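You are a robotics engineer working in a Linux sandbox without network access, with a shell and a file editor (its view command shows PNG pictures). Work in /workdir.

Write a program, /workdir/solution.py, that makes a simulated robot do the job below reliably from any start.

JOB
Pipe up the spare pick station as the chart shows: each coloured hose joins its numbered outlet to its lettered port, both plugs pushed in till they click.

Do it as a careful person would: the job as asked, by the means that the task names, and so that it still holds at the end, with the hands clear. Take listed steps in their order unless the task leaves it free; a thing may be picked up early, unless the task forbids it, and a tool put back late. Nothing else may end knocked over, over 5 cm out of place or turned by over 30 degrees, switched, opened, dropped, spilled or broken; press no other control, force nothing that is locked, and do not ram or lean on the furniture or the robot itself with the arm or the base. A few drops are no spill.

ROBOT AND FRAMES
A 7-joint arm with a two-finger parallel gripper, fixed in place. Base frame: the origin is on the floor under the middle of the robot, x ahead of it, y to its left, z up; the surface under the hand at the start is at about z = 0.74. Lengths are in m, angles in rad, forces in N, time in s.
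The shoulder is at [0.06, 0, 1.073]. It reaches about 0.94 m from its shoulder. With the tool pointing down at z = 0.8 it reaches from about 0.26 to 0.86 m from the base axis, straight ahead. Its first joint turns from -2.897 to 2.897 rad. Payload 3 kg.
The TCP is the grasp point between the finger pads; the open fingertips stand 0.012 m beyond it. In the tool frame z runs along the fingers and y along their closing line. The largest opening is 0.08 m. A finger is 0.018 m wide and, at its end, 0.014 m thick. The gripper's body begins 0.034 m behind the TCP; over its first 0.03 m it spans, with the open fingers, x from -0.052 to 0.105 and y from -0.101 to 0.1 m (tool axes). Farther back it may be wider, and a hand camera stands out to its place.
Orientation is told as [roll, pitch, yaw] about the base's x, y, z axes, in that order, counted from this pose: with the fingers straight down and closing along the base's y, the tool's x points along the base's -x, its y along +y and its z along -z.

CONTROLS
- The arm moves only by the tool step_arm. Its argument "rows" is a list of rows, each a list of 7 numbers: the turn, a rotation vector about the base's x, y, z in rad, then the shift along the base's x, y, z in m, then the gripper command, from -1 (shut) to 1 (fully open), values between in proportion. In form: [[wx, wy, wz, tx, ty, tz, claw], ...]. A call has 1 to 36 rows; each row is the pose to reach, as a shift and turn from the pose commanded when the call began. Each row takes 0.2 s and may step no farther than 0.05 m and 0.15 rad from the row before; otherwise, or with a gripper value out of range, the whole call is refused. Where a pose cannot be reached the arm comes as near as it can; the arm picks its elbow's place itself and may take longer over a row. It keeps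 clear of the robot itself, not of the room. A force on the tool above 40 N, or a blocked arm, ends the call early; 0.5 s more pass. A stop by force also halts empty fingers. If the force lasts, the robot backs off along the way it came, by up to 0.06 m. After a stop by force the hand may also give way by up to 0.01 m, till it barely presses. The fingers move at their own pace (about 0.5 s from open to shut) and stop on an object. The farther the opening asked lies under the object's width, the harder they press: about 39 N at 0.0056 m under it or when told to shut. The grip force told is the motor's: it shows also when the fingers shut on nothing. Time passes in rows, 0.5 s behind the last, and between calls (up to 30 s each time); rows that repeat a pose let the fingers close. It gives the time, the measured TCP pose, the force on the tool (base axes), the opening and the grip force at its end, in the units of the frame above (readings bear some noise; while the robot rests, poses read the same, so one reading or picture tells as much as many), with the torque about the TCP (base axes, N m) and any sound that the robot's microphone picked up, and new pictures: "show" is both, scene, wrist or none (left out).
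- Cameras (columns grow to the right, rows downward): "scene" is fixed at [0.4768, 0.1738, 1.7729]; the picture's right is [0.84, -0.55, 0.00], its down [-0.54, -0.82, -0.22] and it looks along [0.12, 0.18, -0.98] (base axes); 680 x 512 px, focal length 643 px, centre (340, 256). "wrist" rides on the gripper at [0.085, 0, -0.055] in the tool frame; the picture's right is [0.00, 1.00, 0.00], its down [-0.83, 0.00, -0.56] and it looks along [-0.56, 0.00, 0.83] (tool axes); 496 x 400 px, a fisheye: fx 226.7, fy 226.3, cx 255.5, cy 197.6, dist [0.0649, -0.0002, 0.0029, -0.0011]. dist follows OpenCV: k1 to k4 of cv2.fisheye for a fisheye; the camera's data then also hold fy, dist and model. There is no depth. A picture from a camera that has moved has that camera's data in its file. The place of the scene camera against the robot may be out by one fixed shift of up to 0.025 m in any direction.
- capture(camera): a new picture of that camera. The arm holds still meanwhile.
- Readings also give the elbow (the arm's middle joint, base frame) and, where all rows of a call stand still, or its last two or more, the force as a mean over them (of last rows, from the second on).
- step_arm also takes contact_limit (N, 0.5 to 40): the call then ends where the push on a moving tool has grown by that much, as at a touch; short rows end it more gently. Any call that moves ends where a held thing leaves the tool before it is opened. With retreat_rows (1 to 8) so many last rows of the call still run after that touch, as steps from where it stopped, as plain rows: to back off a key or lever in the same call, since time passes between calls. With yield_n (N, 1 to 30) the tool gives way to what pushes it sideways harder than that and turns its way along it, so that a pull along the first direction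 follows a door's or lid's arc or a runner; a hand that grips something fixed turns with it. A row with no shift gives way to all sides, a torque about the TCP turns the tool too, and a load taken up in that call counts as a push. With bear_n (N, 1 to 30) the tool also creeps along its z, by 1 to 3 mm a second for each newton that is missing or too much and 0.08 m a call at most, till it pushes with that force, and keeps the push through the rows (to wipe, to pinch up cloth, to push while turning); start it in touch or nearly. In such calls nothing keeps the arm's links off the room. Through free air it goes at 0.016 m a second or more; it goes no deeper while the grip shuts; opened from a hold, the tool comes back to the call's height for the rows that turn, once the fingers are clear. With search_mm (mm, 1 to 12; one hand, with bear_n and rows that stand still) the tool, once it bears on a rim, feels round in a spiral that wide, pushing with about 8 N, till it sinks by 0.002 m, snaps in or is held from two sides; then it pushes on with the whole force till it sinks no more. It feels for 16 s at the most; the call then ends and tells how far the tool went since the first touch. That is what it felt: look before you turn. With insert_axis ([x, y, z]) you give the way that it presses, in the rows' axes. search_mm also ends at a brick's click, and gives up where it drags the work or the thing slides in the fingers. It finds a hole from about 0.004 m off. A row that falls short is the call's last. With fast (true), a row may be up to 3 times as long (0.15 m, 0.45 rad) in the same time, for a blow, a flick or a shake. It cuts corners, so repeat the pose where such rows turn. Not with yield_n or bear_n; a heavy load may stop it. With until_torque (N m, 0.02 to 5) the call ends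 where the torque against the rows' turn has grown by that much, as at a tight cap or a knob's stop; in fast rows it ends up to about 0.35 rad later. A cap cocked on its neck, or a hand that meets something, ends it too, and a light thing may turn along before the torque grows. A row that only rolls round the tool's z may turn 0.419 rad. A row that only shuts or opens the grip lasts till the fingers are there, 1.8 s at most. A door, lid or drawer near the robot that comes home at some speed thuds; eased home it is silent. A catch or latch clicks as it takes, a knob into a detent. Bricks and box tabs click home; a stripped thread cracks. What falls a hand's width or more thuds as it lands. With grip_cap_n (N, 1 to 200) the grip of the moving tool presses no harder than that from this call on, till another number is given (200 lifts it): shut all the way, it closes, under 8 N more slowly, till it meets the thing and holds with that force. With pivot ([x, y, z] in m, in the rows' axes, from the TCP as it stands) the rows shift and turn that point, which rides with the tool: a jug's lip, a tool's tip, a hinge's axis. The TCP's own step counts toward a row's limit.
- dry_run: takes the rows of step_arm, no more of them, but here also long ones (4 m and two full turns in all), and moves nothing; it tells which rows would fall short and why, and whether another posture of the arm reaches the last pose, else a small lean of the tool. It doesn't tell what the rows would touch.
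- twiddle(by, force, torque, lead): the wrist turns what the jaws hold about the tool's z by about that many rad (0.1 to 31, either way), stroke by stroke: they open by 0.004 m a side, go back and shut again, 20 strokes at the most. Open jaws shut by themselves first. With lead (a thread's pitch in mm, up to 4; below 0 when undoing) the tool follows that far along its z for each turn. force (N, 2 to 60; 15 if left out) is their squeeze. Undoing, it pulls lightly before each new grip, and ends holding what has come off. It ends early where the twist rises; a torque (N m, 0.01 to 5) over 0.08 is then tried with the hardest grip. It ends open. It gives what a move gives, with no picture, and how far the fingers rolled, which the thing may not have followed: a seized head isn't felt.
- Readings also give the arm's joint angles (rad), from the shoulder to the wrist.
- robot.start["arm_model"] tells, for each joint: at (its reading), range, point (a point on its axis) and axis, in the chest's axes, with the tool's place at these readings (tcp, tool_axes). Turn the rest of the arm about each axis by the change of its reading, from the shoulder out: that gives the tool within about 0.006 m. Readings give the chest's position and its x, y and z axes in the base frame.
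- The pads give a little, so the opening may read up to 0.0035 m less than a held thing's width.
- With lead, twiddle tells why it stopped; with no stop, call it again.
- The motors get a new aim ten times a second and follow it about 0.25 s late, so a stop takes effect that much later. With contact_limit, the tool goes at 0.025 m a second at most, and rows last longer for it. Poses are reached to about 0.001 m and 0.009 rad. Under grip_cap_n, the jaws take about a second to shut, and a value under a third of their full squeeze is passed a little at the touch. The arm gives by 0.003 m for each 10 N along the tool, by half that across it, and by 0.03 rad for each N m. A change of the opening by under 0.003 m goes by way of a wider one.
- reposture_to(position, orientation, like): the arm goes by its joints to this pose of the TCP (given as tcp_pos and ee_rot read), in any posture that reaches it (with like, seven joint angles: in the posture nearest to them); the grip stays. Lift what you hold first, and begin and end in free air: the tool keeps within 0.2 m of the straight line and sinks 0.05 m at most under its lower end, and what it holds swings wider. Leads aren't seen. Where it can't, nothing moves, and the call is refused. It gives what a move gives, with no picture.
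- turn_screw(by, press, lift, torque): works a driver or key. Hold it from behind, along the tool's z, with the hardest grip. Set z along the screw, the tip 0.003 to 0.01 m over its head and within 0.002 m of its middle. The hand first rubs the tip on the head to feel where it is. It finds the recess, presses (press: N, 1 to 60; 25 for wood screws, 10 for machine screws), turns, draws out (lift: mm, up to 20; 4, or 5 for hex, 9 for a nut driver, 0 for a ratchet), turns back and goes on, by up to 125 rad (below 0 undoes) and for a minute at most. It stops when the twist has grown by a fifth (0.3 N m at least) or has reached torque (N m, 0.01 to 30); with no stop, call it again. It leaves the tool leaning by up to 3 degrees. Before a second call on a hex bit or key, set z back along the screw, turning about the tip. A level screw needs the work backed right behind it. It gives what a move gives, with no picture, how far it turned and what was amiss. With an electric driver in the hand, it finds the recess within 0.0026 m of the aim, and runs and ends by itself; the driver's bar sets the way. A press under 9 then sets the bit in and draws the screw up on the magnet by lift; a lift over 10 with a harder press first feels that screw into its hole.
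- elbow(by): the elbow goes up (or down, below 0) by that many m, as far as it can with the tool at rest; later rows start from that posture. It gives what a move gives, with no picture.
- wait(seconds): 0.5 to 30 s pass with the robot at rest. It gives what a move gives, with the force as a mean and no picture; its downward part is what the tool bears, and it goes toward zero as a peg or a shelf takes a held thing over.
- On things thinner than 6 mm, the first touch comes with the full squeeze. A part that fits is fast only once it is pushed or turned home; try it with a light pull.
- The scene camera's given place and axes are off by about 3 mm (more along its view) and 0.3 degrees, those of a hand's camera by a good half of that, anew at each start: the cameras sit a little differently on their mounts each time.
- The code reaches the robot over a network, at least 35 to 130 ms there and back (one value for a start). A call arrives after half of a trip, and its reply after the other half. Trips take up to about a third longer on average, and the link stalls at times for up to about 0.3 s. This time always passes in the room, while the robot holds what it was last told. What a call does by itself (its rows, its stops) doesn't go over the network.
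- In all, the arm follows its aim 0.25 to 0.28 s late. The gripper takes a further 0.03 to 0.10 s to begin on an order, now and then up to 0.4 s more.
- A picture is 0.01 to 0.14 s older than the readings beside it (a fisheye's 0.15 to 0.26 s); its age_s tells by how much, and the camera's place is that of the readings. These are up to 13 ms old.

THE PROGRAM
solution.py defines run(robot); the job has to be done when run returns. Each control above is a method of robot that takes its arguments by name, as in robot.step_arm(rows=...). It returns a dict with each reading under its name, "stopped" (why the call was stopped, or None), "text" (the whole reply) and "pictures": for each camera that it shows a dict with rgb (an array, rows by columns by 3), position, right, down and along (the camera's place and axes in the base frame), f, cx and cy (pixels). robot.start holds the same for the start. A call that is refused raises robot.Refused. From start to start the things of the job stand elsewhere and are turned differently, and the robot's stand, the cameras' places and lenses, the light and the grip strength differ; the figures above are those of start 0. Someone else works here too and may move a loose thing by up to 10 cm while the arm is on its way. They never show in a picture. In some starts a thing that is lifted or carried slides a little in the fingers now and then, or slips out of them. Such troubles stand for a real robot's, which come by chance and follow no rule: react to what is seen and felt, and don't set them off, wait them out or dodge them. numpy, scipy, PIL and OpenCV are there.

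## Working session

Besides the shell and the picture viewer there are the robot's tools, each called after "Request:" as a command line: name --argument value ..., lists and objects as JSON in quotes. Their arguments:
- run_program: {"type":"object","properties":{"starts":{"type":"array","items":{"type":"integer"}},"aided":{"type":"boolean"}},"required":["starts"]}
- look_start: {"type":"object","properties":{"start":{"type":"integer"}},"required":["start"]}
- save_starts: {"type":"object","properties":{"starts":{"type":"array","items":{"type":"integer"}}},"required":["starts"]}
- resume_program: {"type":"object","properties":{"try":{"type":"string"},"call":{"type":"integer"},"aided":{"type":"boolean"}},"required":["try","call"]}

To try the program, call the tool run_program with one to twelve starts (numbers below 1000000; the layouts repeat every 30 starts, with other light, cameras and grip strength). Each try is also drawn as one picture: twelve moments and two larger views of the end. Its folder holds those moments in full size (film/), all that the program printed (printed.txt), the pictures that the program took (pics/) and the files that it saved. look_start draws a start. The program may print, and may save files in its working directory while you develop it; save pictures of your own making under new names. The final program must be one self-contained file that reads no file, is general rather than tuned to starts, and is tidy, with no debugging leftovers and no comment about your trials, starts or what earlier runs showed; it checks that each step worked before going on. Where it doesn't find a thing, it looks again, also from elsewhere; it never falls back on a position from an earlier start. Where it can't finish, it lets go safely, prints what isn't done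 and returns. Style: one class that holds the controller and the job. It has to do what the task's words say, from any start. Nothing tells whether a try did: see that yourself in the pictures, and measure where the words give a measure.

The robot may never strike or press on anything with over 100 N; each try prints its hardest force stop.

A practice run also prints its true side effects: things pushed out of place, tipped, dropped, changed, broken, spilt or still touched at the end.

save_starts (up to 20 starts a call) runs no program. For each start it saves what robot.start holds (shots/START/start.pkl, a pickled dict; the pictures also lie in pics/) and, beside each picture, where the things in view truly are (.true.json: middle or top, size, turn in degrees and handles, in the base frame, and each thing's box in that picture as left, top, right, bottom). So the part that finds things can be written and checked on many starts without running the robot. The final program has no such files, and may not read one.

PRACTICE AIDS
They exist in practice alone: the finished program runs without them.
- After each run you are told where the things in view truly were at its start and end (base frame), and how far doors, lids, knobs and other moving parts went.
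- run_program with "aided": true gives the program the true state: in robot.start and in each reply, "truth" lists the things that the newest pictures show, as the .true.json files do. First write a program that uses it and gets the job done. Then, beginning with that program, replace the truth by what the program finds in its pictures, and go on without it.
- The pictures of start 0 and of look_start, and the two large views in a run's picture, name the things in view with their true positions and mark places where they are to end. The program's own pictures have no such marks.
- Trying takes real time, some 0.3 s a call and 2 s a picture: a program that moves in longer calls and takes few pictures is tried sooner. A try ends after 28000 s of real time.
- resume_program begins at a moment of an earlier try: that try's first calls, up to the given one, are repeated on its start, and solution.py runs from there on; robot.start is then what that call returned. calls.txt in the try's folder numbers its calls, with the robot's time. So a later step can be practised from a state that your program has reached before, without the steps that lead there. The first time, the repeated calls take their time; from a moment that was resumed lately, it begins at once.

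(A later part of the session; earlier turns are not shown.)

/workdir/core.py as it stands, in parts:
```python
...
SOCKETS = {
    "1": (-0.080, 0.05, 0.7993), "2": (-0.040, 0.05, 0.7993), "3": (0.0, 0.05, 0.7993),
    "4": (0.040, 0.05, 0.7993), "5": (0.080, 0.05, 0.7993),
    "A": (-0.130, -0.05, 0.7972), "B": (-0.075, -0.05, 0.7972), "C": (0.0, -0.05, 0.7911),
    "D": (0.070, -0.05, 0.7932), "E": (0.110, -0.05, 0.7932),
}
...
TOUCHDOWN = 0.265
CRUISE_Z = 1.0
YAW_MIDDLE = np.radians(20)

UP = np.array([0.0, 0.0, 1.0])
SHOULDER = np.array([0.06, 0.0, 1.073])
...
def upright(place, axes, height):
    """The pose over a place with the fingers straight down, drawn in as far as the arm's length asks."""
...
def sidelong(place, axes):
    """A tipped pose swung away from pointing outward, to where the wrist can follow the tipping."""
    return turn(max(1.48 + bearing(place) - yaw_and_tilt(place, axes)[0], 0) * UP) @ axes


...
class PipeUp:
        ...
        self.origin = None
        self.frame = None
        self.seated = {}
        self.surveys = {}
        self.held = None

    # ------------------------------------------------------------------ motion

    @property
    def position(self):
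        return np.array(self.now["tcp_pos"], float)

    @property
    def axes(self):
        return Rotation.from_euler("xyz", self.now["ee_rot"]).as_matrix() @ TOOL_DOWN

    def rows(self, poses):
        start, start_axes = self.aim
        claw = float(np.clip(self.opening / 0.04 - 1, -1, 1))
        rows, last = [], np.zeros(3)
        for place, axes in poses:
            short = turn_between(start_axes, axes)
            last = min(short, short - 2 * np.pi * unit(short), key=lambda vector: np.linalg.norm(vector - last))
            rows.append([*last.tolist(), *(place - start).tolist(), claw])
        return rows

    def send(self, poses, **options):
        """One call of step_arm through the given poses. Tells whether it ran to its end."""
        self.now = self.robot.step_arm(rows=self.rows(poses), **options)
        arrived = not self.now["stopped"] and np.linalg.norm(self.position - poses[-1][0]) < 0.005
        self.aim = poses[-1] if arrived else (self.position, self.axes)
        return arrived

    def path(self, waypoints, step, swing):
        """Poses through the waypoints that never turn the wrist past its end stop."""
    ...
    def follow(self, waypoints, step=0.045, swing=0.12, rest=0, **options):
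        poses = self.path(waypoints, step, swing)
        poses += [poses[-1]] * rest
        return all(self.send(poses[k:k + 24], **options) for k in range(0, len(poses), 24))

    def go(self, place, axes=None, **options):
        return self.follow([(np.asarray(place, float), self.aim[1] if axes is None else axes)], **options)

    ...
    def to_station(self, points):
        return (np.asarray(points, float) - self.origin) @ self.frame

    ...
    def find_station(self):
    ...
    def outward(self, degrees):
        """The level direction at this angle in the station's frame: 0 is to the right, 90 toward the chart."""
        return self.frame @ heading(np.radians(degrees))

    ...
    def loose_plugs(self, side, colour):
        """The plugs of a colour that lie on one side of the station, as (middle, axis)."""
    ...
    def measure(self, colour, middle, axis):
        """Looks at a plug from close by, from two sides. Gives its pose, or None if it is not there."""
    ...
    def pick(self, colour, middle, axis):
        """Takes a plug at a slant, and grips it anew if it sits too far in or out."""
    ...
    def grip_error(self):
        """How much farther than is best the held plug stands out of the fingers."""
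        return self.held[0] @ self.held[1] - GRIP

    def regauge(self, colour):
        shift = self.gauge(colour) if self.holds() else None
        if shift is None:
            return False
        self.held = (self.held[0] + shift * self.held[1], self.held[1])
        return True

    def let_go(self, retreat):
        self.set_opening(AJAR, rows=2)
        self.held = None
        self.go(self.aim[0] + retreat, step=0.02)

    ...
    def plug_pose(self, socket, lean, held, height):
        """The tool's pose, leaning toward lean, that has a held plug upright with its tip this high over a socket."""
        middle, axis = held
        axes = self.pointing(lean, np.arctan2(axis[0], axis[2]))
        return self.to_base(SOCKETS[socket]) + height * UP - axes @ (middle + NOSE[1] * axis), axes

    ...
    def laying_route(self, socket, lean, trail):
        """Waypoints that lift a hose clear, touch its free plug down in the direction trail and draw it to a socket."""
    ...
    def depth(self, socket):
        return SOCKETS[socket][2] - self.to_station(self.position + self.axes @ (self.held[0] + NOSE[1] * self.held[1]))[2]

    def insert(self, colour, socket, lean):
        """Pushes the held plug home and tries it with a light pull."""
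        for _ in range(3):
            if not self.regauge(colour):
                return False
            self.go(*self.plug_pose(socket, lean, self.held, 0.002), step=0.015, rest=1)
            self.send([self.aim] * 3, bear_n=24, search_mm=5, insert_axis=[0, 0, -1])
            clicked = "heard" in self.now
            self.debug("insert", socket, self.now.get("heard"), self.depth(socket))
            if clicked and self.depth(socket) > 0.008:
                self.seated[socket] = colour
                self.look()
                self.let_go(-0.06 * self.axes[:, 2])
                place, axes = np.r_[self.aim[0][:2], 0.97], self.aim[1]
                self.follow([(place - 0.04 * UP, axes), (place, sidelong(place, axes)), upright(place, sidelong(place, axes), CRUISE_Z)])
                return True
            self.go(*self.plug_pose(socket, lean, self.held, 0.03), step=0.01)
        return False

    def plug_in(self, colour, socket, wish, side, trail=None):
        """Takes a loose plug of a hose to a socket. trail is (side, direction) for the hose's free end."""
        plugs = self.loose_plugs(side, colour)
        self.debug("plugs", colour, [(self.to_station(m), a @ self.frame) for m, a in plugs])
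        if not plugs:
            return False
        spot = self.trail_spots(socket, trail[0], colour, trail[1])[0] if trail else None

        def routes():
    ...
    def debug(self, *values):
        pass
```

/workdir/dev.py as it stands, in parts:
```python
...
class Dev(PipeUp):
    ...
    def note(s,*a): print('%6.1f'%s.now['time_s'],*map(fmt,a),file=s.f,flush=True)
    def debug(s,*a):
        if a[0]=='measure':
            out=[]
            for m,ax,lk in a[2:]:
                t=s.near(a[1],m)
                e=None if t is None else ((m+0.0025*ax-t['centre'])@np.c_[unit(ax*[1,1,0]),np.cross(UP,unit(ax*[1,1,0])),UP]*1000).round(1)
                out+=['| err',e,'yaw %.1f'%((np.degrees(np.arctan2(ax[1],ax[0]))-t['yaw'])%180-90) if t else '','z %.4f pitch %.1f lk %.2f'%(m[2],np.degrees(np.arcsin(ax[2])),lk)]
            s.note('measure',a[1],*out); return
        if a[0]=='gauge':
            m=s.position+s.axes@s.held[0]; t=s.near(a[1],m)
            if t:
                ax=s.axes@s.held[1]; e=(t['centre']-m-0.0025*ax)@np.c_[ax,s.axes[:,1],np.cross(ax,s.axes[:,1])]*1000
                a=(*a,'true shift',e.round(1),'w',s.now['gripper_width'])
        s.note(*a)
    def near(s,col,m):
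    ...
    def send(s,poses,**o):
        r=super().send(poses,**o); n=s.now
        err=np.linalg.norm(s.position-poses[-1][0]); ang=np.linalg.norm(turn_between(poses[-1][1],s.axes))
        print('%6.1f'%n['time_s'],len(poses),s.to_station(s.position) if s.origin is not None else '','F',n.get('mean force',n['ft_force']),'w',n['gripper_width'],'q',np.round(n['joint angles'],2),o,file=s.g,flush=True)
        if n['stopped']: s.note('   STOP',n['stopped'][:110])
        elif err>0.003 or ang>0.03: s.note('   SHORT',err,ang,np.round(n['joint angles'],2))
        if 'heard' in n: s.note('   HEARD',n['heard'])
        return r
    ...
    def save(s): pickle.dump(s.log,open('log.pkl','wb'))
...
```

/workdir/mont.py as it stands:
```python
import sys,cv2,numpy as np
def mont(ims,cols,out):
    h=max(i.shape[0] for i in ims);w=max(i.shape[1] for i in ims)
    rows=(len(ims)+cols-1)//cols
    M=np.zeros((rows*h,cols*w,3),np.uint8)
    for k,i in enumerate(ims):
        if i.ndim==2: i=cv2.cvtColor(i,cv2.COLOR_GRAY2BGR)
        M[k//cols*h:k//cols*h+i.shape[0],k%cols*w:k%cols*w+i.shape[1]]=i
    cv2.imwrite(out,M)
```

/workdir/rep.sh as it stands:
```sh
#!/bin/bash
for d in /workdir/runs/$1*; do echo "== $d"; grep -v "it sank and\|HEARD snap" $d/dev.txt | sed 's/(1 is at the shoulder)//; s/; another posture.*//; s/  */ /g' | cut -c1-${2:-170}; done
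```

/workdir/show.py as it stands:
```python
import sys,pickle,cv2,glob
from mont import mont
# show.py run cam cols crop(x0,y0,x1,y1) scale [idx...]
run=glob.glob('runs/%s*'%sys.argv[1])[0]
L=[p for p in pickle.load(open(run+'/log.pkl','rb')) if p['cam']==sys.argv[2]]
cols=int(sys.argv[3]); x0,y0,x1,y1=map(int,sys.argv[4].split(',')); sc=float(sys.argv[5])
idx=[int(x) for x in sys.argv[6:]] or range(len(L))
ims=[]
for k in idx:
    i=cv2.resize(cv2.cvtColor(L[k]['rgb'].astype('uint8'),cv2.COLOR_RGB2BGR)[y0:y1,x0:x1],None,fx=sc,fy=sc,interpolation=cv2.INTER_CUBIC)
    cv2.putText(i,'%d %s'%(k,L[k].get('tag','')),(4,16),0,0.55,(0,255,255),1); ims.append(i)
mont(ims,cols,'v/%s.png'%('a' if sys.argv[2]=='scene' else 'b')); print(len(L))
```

View /workdir/v/a.png

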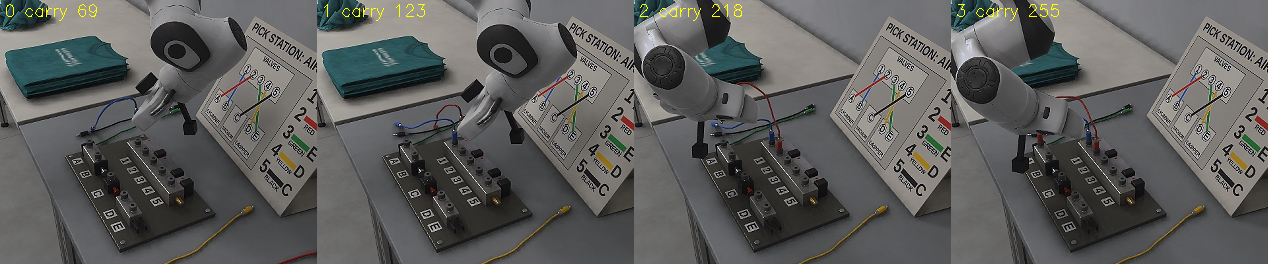

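```bash
cd /workdir && ./rep.sh 019 150 | grep  "gauge\|insert\|STOP"; awk '($1>122 && $1<157) || $1>254' runs/019_start21/calls_dev.txt | sed 's/  */ /g' | cut -c1-110; python show.py 019 wrist 4 180,140,340,340 2 $(python -c "
import pickle;L=[p for p in pickle.load(open('runs/019_start21/log.pkl','rb')) if p['cam']=='wrist'];print(*[k for k,p in enumerate(L) if p['tag'].startswith('gauge') and (109<p['t']<150 or p['t']>240)])")
```

```text
 59.3 gauge blue -0.0009 0.6773 true shift [-1.3 -0.6 0.4] w 0.0106
 68.9 gauge blue -0.0004 0.4133 true shift [-0.7 -0.6 0.5] w 0.0106
 74.2 insert 1 snap 0.0119
 110.1 gauge red -0.0016 0.8560 true shift [-2.1 -0.5 0.4] w 0.0105
 123.1 gauge red -0.0001 0.3902 true shift [-0.6 -0.4 0.2] w 0.0105
 135.6 insert 2 None 0.0101
 137.1 gauge red -0.0009 0.3687 true shift [-0.9 -0.3 -0.2] w 0.0104
 149.3 insert 2 None 0.0088
 150.7 gauge red -0.0009 0.3672 true shift [-1.4 -0.2 0. ] w 0.0104
 155.3 insert 2 snap 0.0121
 205.4 gauge red -0.0021 0.5878 true shift [-2.2 -0.4 2.6] w 0.0106
 217.5 gauge red -0.0004 0.3914 true shift [-0.6 0.2 2.8] w 0.0106
 223.8 insert A snap 0.0152
 244.3 gauge blue -0.0021 0.7937 true shift [-2.9 -0.1 1.3] w 0.0104
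 254.7 gauge blue -0.0006 0.4257 true shift [-1. -0.4 0.8] w 0.0104
 262.6 insert B None 0.0145
 264.1 gauge blue -0.0051 0.3957 true shift [-5.3 0.2 2.1] w 0.0107
 269.2 insert B None 0.0096
 270.6 gauge blue -0.0021 0.4061 true shift [-1.8 0.6 2.1] w 0.0107
 283.1 insert B None 0.0100
 raise RuntimeError("no insert")
RuntimeError: no insert
 123.1 8 [-0.0328 0.0568 0.8729] F [0.9, -0.1, -0.6] w 0.0105 q [ 0.53 0.72 -0.06 1.52 0.36 1.6 -2.79] {}
 124.7 4 [-0.0325 0.0572 0.8295] F [0.2, 0.8, 0.0] w 0.0105 q [ 0.52 0.8 -0.04 1.51 0.36 1.54 -2.81] {}
 135.6 3 [-0.034 0.057 0.8174] F [0.21, -0.9, 7.75] w 0.0105 q [ 0.51 0.83 -0.02 1.48 0.33 1.55 -2.78] {'bear_
 137.1 5 [-0.0332 0.0567 0.8584] F [0.3, 1.3, 0.3] w 0.0104 q [ 0.49 0.75 -0.01 1.51 0.34 1.59 -2.78] {}
 138.3 3 [-0.0331 0.0572 0.8295] F [0.7, 0.4, -0.5] w 0.0104 q [ 0.49 0.8 -0. 1.51 0.33 1.54 -2.79] {}
 149.3 3 [-0.0341 0.0572 0.8178] F [0.11, -0.78, 7.33] w 0.0104 q [ 0.48 0.84 0.02 1.48 0.3 1.55 -2.76] {'bear
 150.7 4 [-0.0324 0.0577 0.857 ] F [0.3, -0.5, -0.2] w 0.0104 q [ 0.46 0.76 0.03 1.51 0.31 1.58 -2.77] {}
 151.9 3 [-0.0326 0.0575 0.8282] F [0.1, 0.2, -1.3] w 0.0104 q [ 0.45 0.8 0.04 1.51 0.3 1.53 -2.78] {}
 155.3 3 [-0.0326 0.0573 0.8134] F [-1.29, -0.81, 8.67] w 0.0104 q [ 0.44 0.86 0.05 1.46 0.3 1.56 -2.78] {'bea
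 156.6 2 [-0.0327 0.0574 0.8135] F [0.16, -0.21, 0.31] w 0.0193 q [ 0.44 0.86 0.05 1.46 0.3 1.56 -2.78] {}
 254.7 21 [-0.067 -0.0569 0.8693] F [0.3, 0.4, -0.7] w 0.0104 q [ 0.8 0.11 -0.3 2.6 1.58 0.68 -2.48] {}
 256.2 4 [-0.0678 -0.0567 0.8258] F [-0.2, -0.3, 0.4] w 0.0104 q [ 0.9 0.26 -0.39 2.55 1.72 0.74 -2.61] {}
 262.6 3 [-0.0665 -0.0582 0.8084] F [-0.52, -0.76, 11.43] w 0.0107 q [ 0.84 0.33 -0.39 2.54 1.78 0.87 -2.71] {
 264.1 5 [-0.0677 -0.0566 0.8534] F [0.2, -0.2, 0.3] w 0.0107 q [ 0.89 0.16 -0.38 2.58 1.63 0.7 -2.52] {}
 265.6 4 [-0.0674 -0.056 0.8205] F [-0.6, -0.1, -0.1] w 0.0107 q [ 0.87 0.27 -0.37 2.54 1.72 0.74 -2.62] {}
 269.2 3 [-0.0671 -0.0579 0.8088] F [-0.99, -0.37, 8.05] w 0.0107 q [ 0.85 0.31 -0.36 2.54 1.78 0.79 -2.69] {'
 270.6 4 [-0.0667 -0.0556 0.8487] F [-0.1, 0.1, -0.7] w 0.0107 q [ 0.87 0.18 -0.36 2.58 1.65 0.71 -2.55] {}
 272.1 4 [-0.0678 -0.0562 0.8187] F [-0.6, 0.5, 0.1] w 0.0107 q [ 0.85 0.28 -0.35 2.54 1.74 0.74 -2.64] {}
 283.1 3 [-0.0654 -0.0605 0.806 ] F [0.7, -0.11, 8.78] w 0.0104 q [ 0.81 0.32 -0.33 2.55 1.82 0.8 -2.74] {'bea
 284.7 5 [-0.0679 -0.0568 0.8457] F [-0.1, -0.3, -0.2] w 0.0103 q [ 0.84 0.19 -0.33 2.57 1.65 0.7 -2.55] {}
39
```

View /workdir/v/b.png

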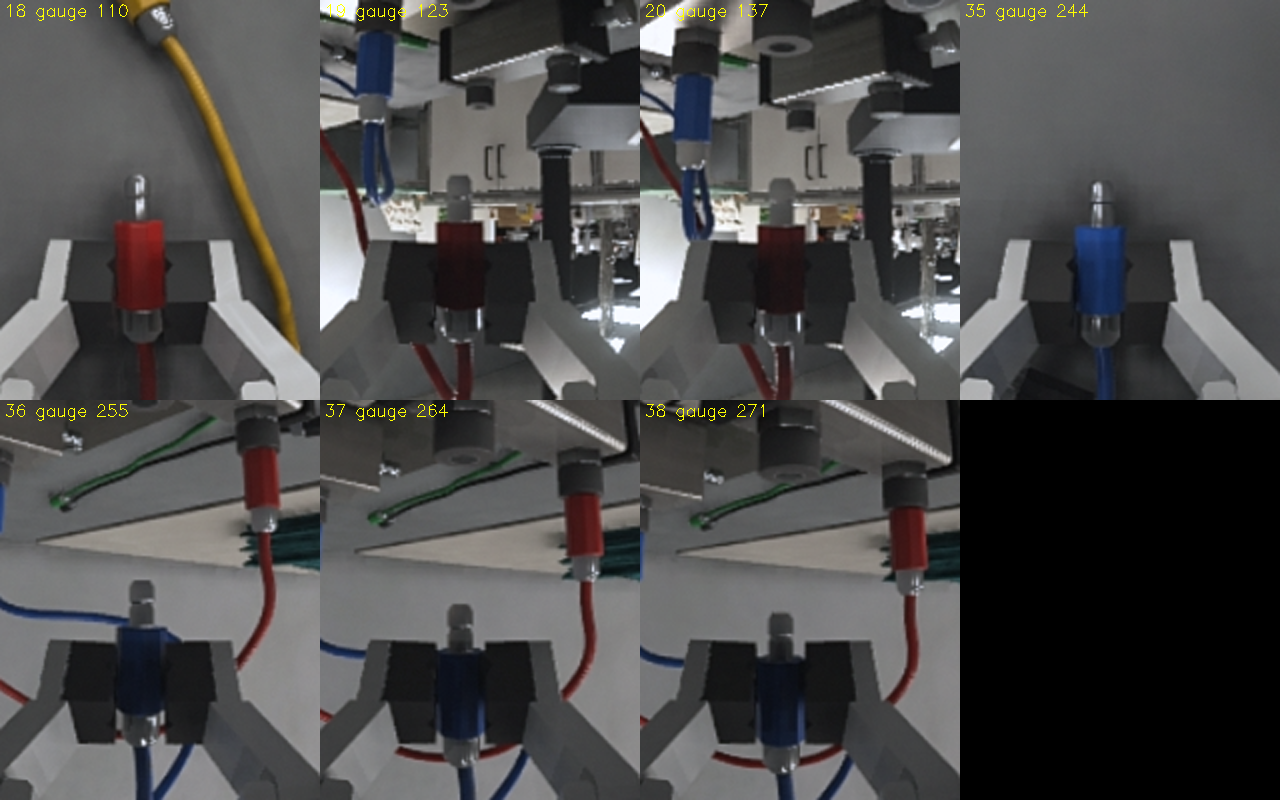

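```bash
cd /workdir && grep "STOP\|HEARD" runs/019_start21/dev.txt | cut -c1-140; grep -n "step_arm" runs/019_start21/calls.txt | grep -i "search" | cut -c1-200; python - <<'E'
import pickle,numpy as np
from core import *
np.set_printoptions(precision=1,suppress=True)
for run in ('013','014','019'):
  for p in pickle.load(open(f'runs/{run}_start21/log.pkl','rb')):
    if p['tag'].split()[0] in('gauge','insert') and p['held'] is not None:
        P,R=p['tool']; m=P+R@p['held'][0]; ax=R@p['held'][1]
        if ax[2]>-0.9: continue
        t=min([t for t in p['truth'] if 'plug' in t['name']],key=lambda t:np.linalg.norm(t['centre']-m))
        st=(t['centre']-p['origin'])@p['frame']; k=min(SOCKETS,key=lambda k:np.linalg.norm(st[:2]-SOCKETS[k][:2]))
        print(run,p['tag'],t['name'],k,'tilt',t.get('tilt'),'yaw',t['yaw'],'off',(st-SOCKETS[k])*1000,'assumed tilt %.1f'%np.degrees(np.arccos(-ax[2])),'held',np.degrees(np.arctan2(p['held'][1][0],p['held'][1][2])).round(1),t.get('foot_top_z'))
E
```

```text
  74.2    STOP stopped in row 3: it sank and bears again, or is held from two sides; the commanded pose is now the measured o
  74.2    HEARD snap
 135.6    STOP stopped in row 3: it sank and bears again, or is held from two sides; the commanded pose is now the measured o
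 149.3    STOP stopped in row 3: it sank and bears again, or is held from two sides; the commanded pose is now the measured o
 155.3    STOP stopped in row 3: it sank and bears again, or is held from two sides; the commanded pose is now the measured o
 155.3    HEARD snap
 223.8    STOP stopped in row 3: it sank and bears again, or is held from two sides; the commanded pose is now the measured o
 223.8    HEARD snap
 262.6    STOP stopped in row 3: it sank and bears again, or is held from two sides; the commanded pose is now the measured o
 269.2    STOP stopped in row 3: it sank and bears again, or is held from two sides; the commanded pose is now the measured o
 283.1    STOP stopped in row 3: it sank and bears again, or is held from two sides; the commanded pose is now the measured o
013 gauge 79 blue hose plug 1 tilt 9 yaw 113.0 off [ 0.1 -0.  65.3] assumed tilt 0.2 held 43.8 [0.844, 0.885]
013 insert 87 blue hose plug 1 tilt 2 yaw 114.0 off [ 0.1 -0.   8.3] assumed tilt 3.2 held 43.8 [0.788, 0.827]
013 gauge 119 blue hose plug B tilt 2 yaw -153.0 off [ 0.1  0.3 65.4] assumed tilt 0.5 held 43.8 [0.844, 0.883]
013 insert 125 blue hose plug B tilt 0 yaw -156.0 off [ 0.9 -0.4  8.4] assumed tilt 3.9 held 43.8 [0.786, 0.825]
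013 gauge 169 red hose plug 2 tilt 3 yaw 111.0 off [-1.7  0.  65.3] assumed tilt 0.4 held 43.9 [0.845, 0.885]
013 insert 174 red hose plug 2 tilt 1 yaw 112.0 off [ 0.4 -0.7  8.3] assumed tilt 2.0 held 43.9 [0.788, 0.827]
014 gauge 77 blue hose plug 1 tilt 5 yaw 112.0 off [-1.1 -1.2 63.4] assumed tilt 0.2 held 43.9 [0.845, 0.885]
014 insert 84 blue hose plug 1 tilt 1 yaw 114.0 off [0.3 0.3 6.4] assumed tilt 4.3 held 43.9 [0.788, 0.827]
014 gauge 115 blue hose plug B tilt 1 yaw -162.0 off [-1.3  3.4 64.5] assumed tilt 0.5 held 43.7 [0.845, 0.884]
014 insert 128 blue hose plug B tilt 1 yaw -171.0 off [ 0.9 -0.2  6.5] assumed tilt 3.9 held 43.7 [0.786, 0.825]
014 gauge 171 red hose plug 2 tilt 3 yaw 112.0 off [-0.8 -1.9 64.4] assumed tilt 0.3 held 44.1 [0.846, 0.886]
014 insert 177 red hose plug 2 tilt 1 yaw 113.0 off [ 0.6 -0.5  6.4] assumed tilt 3.6 held 44.1 [0.788, 0.827]
014 gauge 211 red hose plug A tilt 2 yaw -155.0 off [-1.4  2.  64.5] assumed tilt 0.2 held 44.3 [0.844, 0.883]
014 gauge 219 red hose plug A tilt 10 yaw -166.0 off [-1.4  2.  49.5] assumed tilt 0.1 held 44.3 [0.828, 0.869]
014 gauge 230 red hose plug A tilt 8 yaw -168.0 off [-1.4  0.6 44.5] assumed tilt 0.1 held 44.3 [0.823, 0.864]
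019 gauge 69 blue hose plug 1 tilt 4 yaw 112.0 off [ 0.1 -0.  64.3] assumed tilt 0.1 held 44.0 [0.844, 0.884]
019 insert 74 blue hose plug 1 tilt 0 yaw 112.0 off [ 0.1 -0.   8.3] assumed tilt 2.2 held 44.0 [0.788, 0.827]
019 gauge 123 red hose plug 2 tilt 2 yaw 112.0 off [-0.3  0.  65.3] assumed tilt 0.2 held 43.9 [0.845, 0.884]
019 gauge 137 red hose plug 2 tilt 3 yaw 114.0 off [-0.3  0.  51.3] assumed tilt 0.4 held 43.9 [0.831, 0.871]
019 gauge 151 red hose plug 2 tilt 3 yaw 115.0 off [ 0.4  0.7 51.3] assumed tilt 0.2 held 43.9 [0.831, 0.871]
019 insert 155 red hose plug 2 tilt 1 yaw 115.0 off [-0.3  0.   8.3] assumed tilt 1.9 held 43.9 [0.788, 0.827]
019 gauge 218 red hose plug A tilt 6 yaw -127.0 off [-2.1  2.3 64.4] assumed tilt 0.1 held 43.8 [0.842, 0.882]
019 insert 224 red hose plug A tilt 1 yaw -124.0 off [ 0.7 -0.5  8.4] assumed tilt 4.6 held 43.8 [0.786, 0.825]
019 gauge 255 blue hose plug B tilt 1 yaw -135.0 off [ 0.9  1.  65.4] assumed tilt 0.1 held 43.8 [0.843, 0.883]
019 gauge 264 blue hose plug B tilt 5 yaw -132.0 off [-1.3  1.7 54.4] assumed tilt 0.2 held 43.8 [0.832, 0.872]
019 gauge 271 blue hose plug B tilt 6 yaw -131.0 off [-0.6  2.4 51.4] assumed tilt 0.4 held 43.8 [0.829, 0.87]
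```

```bash
cd /workdir
cat > solution.py <<'E'
import sys; sys.path.insert(0,'/workdir')
from dev import *
def run(robot):
    a=Dev(robot)
    try: job(a,robot)
    except Exception: a.note(traceback.format_exc()[-600:])
    finally: a.save()
def ramp(a,s,lean,heights,off=np.zeros(3),stop=True):
    out=[]
    for h in heights:
        p,R=a.plug_pose(s,lean,a.held,h)
        a.send([(p+off,R)]*3); n=a.now; F=np.array(n.get('mean force',n['ft_force']))@a.frame
        out.append('%.0f/%.1f:%s%s'%(-h*1000,a.depth(s)*1000,F.round(0).astype(int),'SNAP' if 'heard' in n else ''))
        if stop and ('heard' in n or F[2]>33): break
    a.note(s,*out); a.regauge(a.col)
def take(a,col,side):
    a.col=col
    plugs=a.loose_plugs(side,col); plugs.sort(key=lambda p:a.to_station(p[0])[1])
    m,ax=a.measure(col,*plugs[0]); a.pick(col,m,ax)
def job(a,robot):
    a.find_station()
    take(a,'red',1)
    a.follow(a.laying_route('4',45,a.outward(-10)),step=0.03,rest=1); a.regauge('red')
    # not to the click
    for s in '45':
        a.go(*a.plug_pose(s,45,a.held,0.01),step=0.02)
        ramp(a,s,45,-0.001*np.array([0,3,5,6,7,8,9,10]))
        a.go(*a.plug_pose(s,45,a.held,0.01),step=0.01); a.regauge('red')
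        if 'heard' in a.now: break
    a.go(*a.plug_pose('3',45,a.held,0.01),step=0.02)
    ramp(a,'3',45,-0.001*np.array([0,3,5,6,7,8,9,10,11,12,13,14,15,16,17]))
    ramp(a,'3',45,-0.001*np.array([12,14,16,18,20]),stop=False)
    ramp(a,'3',45,-0.001*np.array([12,10,8,6,5,4,3,2,1,0]),stop=False)
E
```

```text
(no output)
```

Request:
run_program --starts '[21]' --aided true

```text
start 21: the program ran to its end; ended at 99 s after 79 calls; force stops 1, the hardest at 40 N; side effects: red hose b is still touched; picture: runs/020_start21/film.png
truly, at the start (base frame, m): blue air hose middle [0.396, 0.422, 0.743]; blue hose plug middle [0.498, 0.52, 0.746], turned -43.0 degrees; blue hose plug middle [0.302, 0.316, 0.746], turned -43.0 degrees; red air hose middle [0.794, 0.11, 0.743]; red hose plug middle [0.916, 0.182, 0.746], turned -62.0 degrees; red hose plug middle [0.667, 0.048, 0.746], turned -62.0 degrees; green air hose middle [0.453, 0.492, 0.744]; green hose plug middle [0.548, 0.597, 0.746], turned -41.0 degrees; green hose plug middle [0.373, 0.377, 0.746], turned -33.0 degrees; yellow air hose middle [0.688, 0.128, 0.743]; yellow hose plug middle [0.763, 0.248, 0.746], turned -34.0 degrees; yellow hose plug middle [0.606, 0.013, 0.746], turned -34.0 degrees; black air hose middle [0.412, 0.516, 0.743]; black hose plug middle [0.512, 0.617, 0.746], turned -43.0 degrees; black hose plug middle [0.319, 0.409, 0.746], turned -43.0 degrees
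truly, at the end (base frame, m): blue air hose middle [0.396, 0.422, 0.743]; blue hose plug middle [0.498, 0.52, 0.746], turned -43.0 degrees; blue hose plug middle [0.302, 0.316, 0.746], turned -43.0 degrees; red air hose middle [0.552, 0.226, 0.805]; red hose plug middle [0.631, 0.133, 0.753], turned -177.0 degrees; red hose plug middle [0.545, 0.292, 0.819], turned 114.0 degrees; green air hose middle [0.453, 0.492, 0.744]; green hose plug middle [0.373, 0.377, 0.746], turned -33.0 degrees; yellow air hose middle [0.663, 0.146, 0.743]; yellow hose plug middle [0.76, 0.246, 0.746], turned -57.0 degrees; yellow hose plug middle [0.606, 0.02, 0.746], turned -7.0 degrees; black air hose middle [0.412, 0.516, 0.743]; black hose plug middle [0.512, 0.617, 0.746], turned -43.0 degrees; black hose plug middle [0.319, 0.409, 0.746], turned -43.0 degrees; piping chart middle [0.776, 0.476, 0.873], turned -53.0 degrees
```

```bash
cd /workdir && ./rep.sh 020 520
```

```text
== /workdir/runs/020_start21
 28.0 measure red | err [ 1.8 -0.6 0.3] yaw 0.5 z 0.7463 pitch 0.0 lk 0.98 | err [ 1.5 -0.6 -0.3] yaw 0.8 z 0.7458 pitch -2.8 lk 0.98
 32.6 gauge red -0.0014 0.8511 true shift [-1.4 0.3 0.3] w 0.0105
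 43.0 gauge red -0.0009 0.3722 true shift [-1. 0.5 -0.3] w 0.0105
 47.5 SHORT 0.0042 0.0059 [ 0.28 0.91 0.13 1.33 0.17 1.62 -2.79]
 48.7 SHORT 0.0049 0.0064 [ 0.28 0.91 0.13 1.32 0.17 1.63 -2.79]
 49.9 SHORT 0.0059 0.0051 [ 0.28 0.91 0.13 1.33 0.17 1.63 -2.79]
 51.0 SHORT 0.0034 0.0099 [ 0.27 0.92 0.14 1.31 0.17 1.63 -2.8 ]
 52.2 SHORT 0.0042 0.0101 [ 0.28 0.93 0.14 1.31 0.17 1.63 -2.8 ]
 53.3 SHORT 0.0050 0.0103 [ 0.27 0.93 0.14 1.31 0.17 1.63 -2.8 ]
 53.3 4 0/0.5:[0 0 0] 3/0.8:[-1 -2 7] 5/0.8:[ 0 -1 9] 6/1.1:[-1 -3 13] 7/1.1:[-1 -3 15] 8/5.1:[ 0 -3 21] 9/5.2:[ 0 -3 23] 10/5.4:[-1 -3 25]
 53.3 gauge red -0.0039 0.3838 true shift [-4.2 0.3 0.7] w 0.0104
 54.4 SHORT 0.0110 0.0072 [ 0.28 0.9 0.14 1.36 0.16 1.6 -2.79]
 54.4 gauge red -0.0004 0.3784 true shift [-0.6 0.2 0.3] w 0.0104
 63.7 SHORT 0.0033 0.0042 [ 0.24 0.99 0.13 1.2 0.13 1.69 -2.83]
 64.8 SHORT 0.0038 0.0055 [ 0.24 0.99 0.13 1.2 0.13 1.69 -2.83]
 64.8 5 0/0.1:[0 0 0] 3/2.4:[ 0 -2 2] 5/3.4:[-1 -2 4] 6/3.7:[-1 -2 5] 7/4.9:[ 0 -2 5] 8/5.5:[-1 -2 6] 9/5.6:[-1 -2 7] 10/6.1:[-2 -4 9]
 64.8 gauge red 0.0001 0.4205 true shift [ 0. -0.1 0.9] w 0.0104
 66.1 gauge red 0.0001 0.2994 true shift [-0.3 -0.3 1. ] w 0.0104
 75.8 SHORT 0.0031 0.0055 [ 0.31 0.88 0.16 1.42 0.19 1.56 -2.76]
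 77.0 SHORT 0.0034 0.0055 [ 0.31 0.88 0.16 1.42 0.19 1.56 -2.76]
 78.2 SHORT 0.0043 0.0055 [ 0.31 0.88 0.16 1.42 0.19 1.56 -2.76]
 79.3 SHORT 0.0048 0.0068 [ 0.31 0.88 0.16 1.42 0.19 1.56 -2.76]
 80.5 SHORT 0.0054 0.0068 [ 0.31 0.88 0.16 1.42 0.19 1.56 -2.76]
 81.6 3 0/0.4:[0 0 0] 3/2.7:[-1 -1 2] 5/3.7:[-1 -2 4] 6/4.0:[-1 -2 5] 7/5.4:[-1 -2 5] 8/5.4:[-1 -2 6] 9/5.9:[-1 -3 8] 10/6.6:[-1 -3 10] 11/6.7:[-1 -3 11] 12/7.2:[-1 -4 13] 13/7.6:[-1 -4 15] 14/11.7:[ 0 -5 20]SNAP
 81.6 gauge red 0.0001 0.4189 true shift [-0.6 0.4 0.4] w 0.0104
 85.2 SHORT 0.0041 0.0065 [ 0.31 0.89 0.16 1.42 0.19 1.55 -2.76]
 86.3 SHORT 0.0060 0.0086 [ 0.3 0.89 0.16 1.42 0.19 1.54 -2.76]
 87.3 STOP stopped in row 2: the force on the tool passed its limit at 40 N (the readings are from after the stop); the c
 87.3 3 12/11.8:[ 1 -4 15] 14/12.0:[ 0 -5 20] 16/12.1:[ 0 -7 25] 18/12.1:[ 0 -6 27] 20/12.6:[-2 -3 4]
 87.3 gauge red -0.0009 0.4366 true shift [-1.4 0.2 1.1] w 0.0104
 90.8 SHORT 0.0038 0.0102 [ 0.3 0.88 0.16 1.43 0.18 1.53 -2.76]
 92.0 SHORT 0.0056 0.0110 [ 0.3 0.88 0.16 1.44 0.18 1.53 -2.76]
 93.1 SHORT 0.0053 0.0123 [ 0.3 0.87 0.17 1.42 0.18 1.57 -2.76]
 93.1 HEARD pop
 98.9 3 12/11.7:[1 0 3] 10/11.7:[ 2 2 -2] 8/11.6:[ 2 4 -7] 6/11.6:[ 3 5 -11] 5/-0.3:[ 1 1 -1]SNAP 4/2.7:[1 0 2] 3/2.7:[0 0 0] 2/1.9:[0 0 0] 1/1.0:[0 0 0] 0/0.1:[0 0 0]
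 98.9 gauge red 0.0001 0.3743 true shift [ 0.1 -0. 1.1] w 0.0104
```

```bash
cd /workdir
python - <<'E'
s=open('core.py').read()
a='''        arrived = not self.now["stopped"] and np.linalg.norm(self.position - poses[-1][0]) < 0.005
'''
b='''        short = np.linalg.norm(self.position - poses[-1][0]) > 0.004 and np.linalg.norm(self.force) < 4
        arrived = not (self.now["stopped"] or short)
'''
assert a in s; s=s.replace(a,b)
s=s.replace('''    def rows(self, poses):''','''    @property
    def force(self):
        return np.array(self.now.get("mean force", self.now["ft_force"]), float)

    def rows(self, poses):''')
open('core.py','w').write(s)
s=open('solution.py').read()
i=s.index('def job(')
s=s[:i]+'''def job(a,robot):
    a.find_station()
    take(a,'red',1)
    a.follow(a.laying_route('4',45,a.outward(-10)),step=0.03,rest=1); a.regauge('red')
    a.go(*a.plug_pose('4',45,a.held,0.003),step=0.02)
    a.note(list(a.now.keys()))
    def probe(x,y):
        p,R=a.plug_pose('4',45,a.held,0.002); p=p+0.001*(x*a.outward(45)+y*a.outward(135))
        up=(np.r_[a.aim[0][:2],p[2]],R)
        a.send([up,up,(p,R),(p,R),(p-0.005*UP,R),(p-0.005*UP,R),(p-0.005*UP,R)]); F=a.force
        return '%4.1f[%2.0f %2.0f %2.0f]'%(a.depth('4')*1000,F@a.outward(45),F@a.outward(135),F[2])
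    for y in (-2,-1,0,1,2):
        a.note('y%2d'%y,*[probe(x,y) for x in (-2.4,-1.6,-0.8,0,0.8,1.6,2.4)])
    a.go(*a.plug_pose('4',45,a.held,0.02),step=0.01); a.regauge('red')
    a.note(a.now['text'])
'''
open('solution.py','w').write(s)
E
sed -i "s/elif err>0.003 or ang>0.03:/elif not r or ang>0.03:/" dev.py
```

```text
(no output)
```

Request:
run_program --starts '[21]' --aided true

```text
start 21: the program ran to its end; ended at 114 s after 62 calls; force stops 0; side effects: red hose b is still touched; picture: runs/021_start21/film.png
truly, at the start (base frame, m): blue air hose middle [0.396, 0.422, 0.743]; blue hose plug middle [0.498, 0.52, 0.746], turned -43.0 degrees; blue hose plug middle [0.302, 0.316, 0.746], turned -43.0 degrees; red air hose middle [0.794, 0.11, 0.743]; red hose plug middle [0.916, 0.182, 0.746], turned -62.0 degrees; red hose plug middle [0.667, 0.048, 0.746], turned -62.0 degrees; green air hose middle [0.453, 0.492, 0.744]; green hose plug middle [0.548, 0.597, 0.746], turned -41.0 degrees; green hose plug middle [0.373, 0.377, 0.746], turned -33.0 degrees; yellow air hose middle [0.688, 0.128, 0.743]; yellow hose plug middle [0.763, 0.248, 0.746], turned -34.0 degrees; yellow hose plug middle [0.606, 0.013, 0.746], turned -34.0 degrees; black air hose middle [0.412, 0.516, 0.743]; black hose plug middle [0.512, 0.617, 0.746], turned -43.0 degrees; black hose plug middle [0.319, 0.409, 0.746], turned -43.0 degrees
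truly, at the end (base frame, m): blue air hose middle [0.396, 0.422, 0.743]; blue hose plug middle [0.498, 0.52, 0.746], turned -43.0 degrees; blue hose plug middle [0.302, 0.316, 0.746], turned -43.0 degrees; red air hose middle [0.565, 0.211, 0.819]; red hose plug middle [0.638, 0.133, 0.751], turned -170.0 degrees; red hose plug middle [0.573, 0.264, 0.84], turned 114.0 degrees; green air hose middle [0.453, 0.492, 0.744]; green hose plug middle [0.548, 0.597, 0.746], turned -41.0 degrees; green hose plug middle [0.373, 0.377, 0.746], turned -33.0 degrees; yellow air hose middle [0.662, 0.146, 0.743]; yellow hose plug middle [0.76, 0.246, 0.746], turned -58.0 degrees; yellow hose plug middle [0.606, 0.02, 0.746], turned -7.0 degrees; black air hose middle [0.412, 0.516, 0.743]; black hose plug middle [0.512, 0.617, 0.746], turned -43.0 degrees; black hose plug middle [0.319, 0.409, 0.746], turned -43.0 degrees; piping chart middle [0.776, 0.476, 0.873], turned -53.0 degrees
```

```bash
cd /workdir && ./rep.sh 021 320
```

```text
== /workdir/runs/021_start21
 28.0 measure red | err [ 2.1 -0.3 0.2] yaw 0.7 z 0.7462 pitch 0.0 lk 0.97 | err [ 1.6 -0.3 -1.1] yaw 0.8 z 0.7450 pitch -2.7 lk 0.98
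 32.6 gauge red -0.0014 0.8570 true shift [-2.5 -0.1 0.2] w 0.0106
 42.9 gauge red -0.0009 0.3720 true shift [-1. 0.2 0.1] w 0.0106
 44.2 (stopped text time_s tcp_pos ee_rot ft_force torque gripper_width grasp_force joint angles elbow joints allow a turn about the tool's z of chest position chest axes truth pictures)
 57.9 y-2 2.5[-0 3 3] 2.4[-1 3 2] 2.2[-1 2 2] 2.7[-1 2 3] 2.6[-1 2 3] 2.7[-2 2 2] 2.6[-1 2 2]
 71.5 y-1 1.2[-1 -1 5] 1.2[-1 -1 5] 1.5[-1 -0 5] 1.5[-1 -1 5] 2.4[ 2 -0 1] 2.7[-0 1 2] 2.4[-1 0 0]
 85.3 y 0 1.4[-1 -1 4] 1.4[-1 -1 5] 1.5[-0 -1 5] 2.1[ 1 -0 2] 2.6[ 1 -1 1] 2.7[-1 -2 1] 2.6[-1 0 0]
 99.0 y 1 1.2[-1 -0 6] 1.6[-1 -1 5] 1.5[-1 -1 5] 1.5[ 0 -0 4] 2.7[ 1 -2 1] 2.7[-0 -2 1] 2.6[-1 -2 1]
 112.7 y 2 1.4[-0 -0 5] 1.2[-1 -0 3] 1.6[-0 -0 3] 1.5[-1 -0 3] 2.4[ 1 -1 2] 2.6[-1 -2 2] 2.3[-1 -2 2]
 113.8 gauge red -0.0001 0.3849 true shift [-0.7 0.5 1.2] w 0.0106
 113.8 time_s: 113.8
tcp_pos: [0.5835, 0.2645, 0.8472]
ee_rot: [0.004, -0.766, 3.14]
ft_force: [-0.3, 0.2, -0.8]
torque: [0.0, 0.0, 0.01]
gripper_width: 0.0106
grasp_force: 19.8
joint angles: [0.265, 0.869, 0.152, 1.346, 0.161, 1.649, -2.782]
elbow: [0.3428, 0.0877, 1.2171]
joints allow a turn about the tool's z of: [5.236, -1.396]
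chest position: [-0.0001, 0.0, 1.073]
chest axes: [[1.0, 0.0, 0.0], [0.0, 1.0, 0.0], [0.0, 0.0, 1.0]]
```

```bash
cd /workdir
python - <<'E'
s=open('core.py').read()
def rep(a,b,n=1):
    global s
    assert s.count(a)>=1,a
    s=s.replace(a,b) if n==0 else s.replace(a,b,n)
def between(a,b,new):
    global s
    i=s.index(a); j=s.index(b,i); s=s[:i]+new+s[j:]
rep('CRUISE_Z = 1.0\n','''CRUISE_Z = 1.0
PROBES = sorted(((0.0018 * (i + j % 2 / 2), 0.0016 * j) for i in range(-4, 4) for j in (-1, 0, 1)),
                key=lambda probe: np.hypot(probe[0] - 0.0001, 2.5 * probe[1]))[:18]
''')
between('    def insert(','    def plug_in(','''    def press(self, socket, place, axes):
        """Pushes the held plug down from a pose at a socket's rim, easing off side loads. Tells whether it latched."""
        self.go(place + 0.003 * UP, axes, step=0.015, rest=2)
        place = 2 * place + 0.003 * UP - self.position
        idle = self.force
        for reach in (0.004, 0.0075, 0.011, 0.0145, 0.0175, 0.020):
            self.send([(place - reach * UP, axes)] * 3)
            push = self.force - idle
            self.debug("press", reach, self.depth(socket), push @ self.frame, self.now.get("heard"))
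            if "heard" in self.now or self.now["stopped"] or push[2] > 26:
                break
            if push[2] > 7 and self.depth(socket) < 0.003:
                return False
            place[:2] += 0.00015 * push[:2]
        return self.latched(idle)

    def latched(self, idle):
        """Tries the held plug with a light pull."""
        seat = self.position
        ease = np.r_[self.aim[0][:2], seat[2]], self.aim[1]
        self.send([(ease[0] + 0.0028 * UP, ease[1])] * 3)
        pull = (idle - self.force)[2]
        self.debug("pull", pull, self.position[2] - seat[2], self.now.get("heard"))
        fast = pull > 3.5 and self.position[2] - seat[2] < 0.0015
        if fast:
            self.send([ease] * 2)
        return fast

    def insert(self, colour, socket, lean):
        """Feels for a socket's hole with light touches and pushes the held plug home."""
        fresh = False
        for along, across in PROBES:
            if not (fresh or self.regauge(colour)) or self.grip_error() < -0.005:
                return False
            place, axes = self.plug_pose(socket, lean, self.held, 0.0)
            if self.press(socket, place + along * self.outward(lean) + across * self.outward(lean + 90), axes):
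                self.debug("insert", socket, along, across, self.depth(socket))
                self.seated[socket] = colour
                self.let_go(-0.06 * self.axes[:, 2])
                place, axes = np.r_[self.aim[0][:2], 0.97], self.aim[1]
                self.follow([(place - 0.04 * UP, axes), (place, sidelong(place, axes)), upright(place, sidelong(place, axes), CRUISE_Z)])
                return True
            fresh = self.depth(socket) < 0.003
            self.go(np.r_[self.aim[0][:2], place[2] + 0.004], step=0.01)
        return False

''')
open('core.py','w').write(s)
s=open('dev.py').read()
rep("        if a[0]=='gauge':","""        if a[0]=='press':
            s.pr=getattr(s,'pr',[])+['%.0f/%.1f%s%s'%(a[1]*1000,a[2]*1000,a[3].round().astype(int),a[4] or '')]; return
        if getattr(s,'pr',None): pr=s.pr; s.pr=[]; s.note('press',*pr)
        if a[0]=='gauge':""")
rep("'w',s.now['gripper_width'])\n        s.note(*a)","'w',s.now['gripper_width'],'tilt',t.get('tilt'))\n        s.note(*a)")
open('dev.py','w').write(s)
E
cp sol_plan.py solution.py
```

```text
(no output)
```

Request:
run_program --starts '[21]' --aided true

```text
start 21: the program ran to its end; ended at 396 s after 220 calls; force stops 0; side effects: none; picture: runs/022_start21/film.png
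truly, at the start (base frame, m): blue air hose middle [0.396, 0.422, 0.743]; blue hose plug middle [0.498, 0.52, 0.746], turned -43.0 degrees; blue hose plug middle [0.302, 0.316, 0.746], turned -43.0 degrees; red air hose middle [0.794, 0.11, 0.743]; red hose plug middle [0.916, 0.182, 0.746], turned -62.0 degrees; red hose plug middle [0.667, 0.048, 0.746], turned -62.0 degrees; green air hose middle [0.453, 0.492, 0.744]; green hose plug middle [0.548, 0.597, 0.746], turned -41.0 degrees; green hose plug middle [0.373, 0.377, 0.746], turned -33.0 degrees; yellow air hose middle [0.688, 0.128, 0.743]; yellow hose plug middle [0.763, 0.248, 0.746], turned -34.0 degrees; yellow hose plug middle [0.606, 0.013, 0.746], turned -34.0 degrees; black air hose middle [0.412, 0.516, 0.743]; black hose plug middle [0.512, 0.617, 0.746], turned -43.0 degrees; black hose plug middle [0.319, 0.409, 0.746], turned -43.0 degrees
truly, at the end (base frame, m): blue air hose middle [0.442, 0.334, 0.869]; blue hose plug middle [0.423, 0.274, 0.806], turned -129.0 degrees; blue hose plug middle [0.49, 0.349, 0.808], turned 112.0 degrees; red air hose middle [0.452, 0.341, 0.87]; red hose plug middle [0.384, 0.314, 0.81], turned -138.0 degrees; red hose plug middle [0.518, 0.32, 0.808], turned 113.0 degrees; green air hose middle [0.405, 0.46, 0.743]; green hose plug middle [0.495, 0.567, 0.746], turned -42.0 degrees; green hose plug middle [0.341, 0.335, 0.746], turned -21.0 degrees; yellow air hose middle [0.688, 0.128, 0.743]; yellow hose plug middle [0.763, 0.248, 0.746], turned -34.0 degrees; yellow hose plug middle [0.606, 0.013, 0.746], turned -34.0 degrees; black air hose middle [0.407, 0.518, 0.743]; black hose plug middle [0.509, 0.616, 0.746], turned -49.0 degrees; black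 hose plug middle [0.318, 0.408, 0.746], turned -41.0 degrees; piping chart middle [0.776, 0.476, 0.873], turned -53.0 degrees
```

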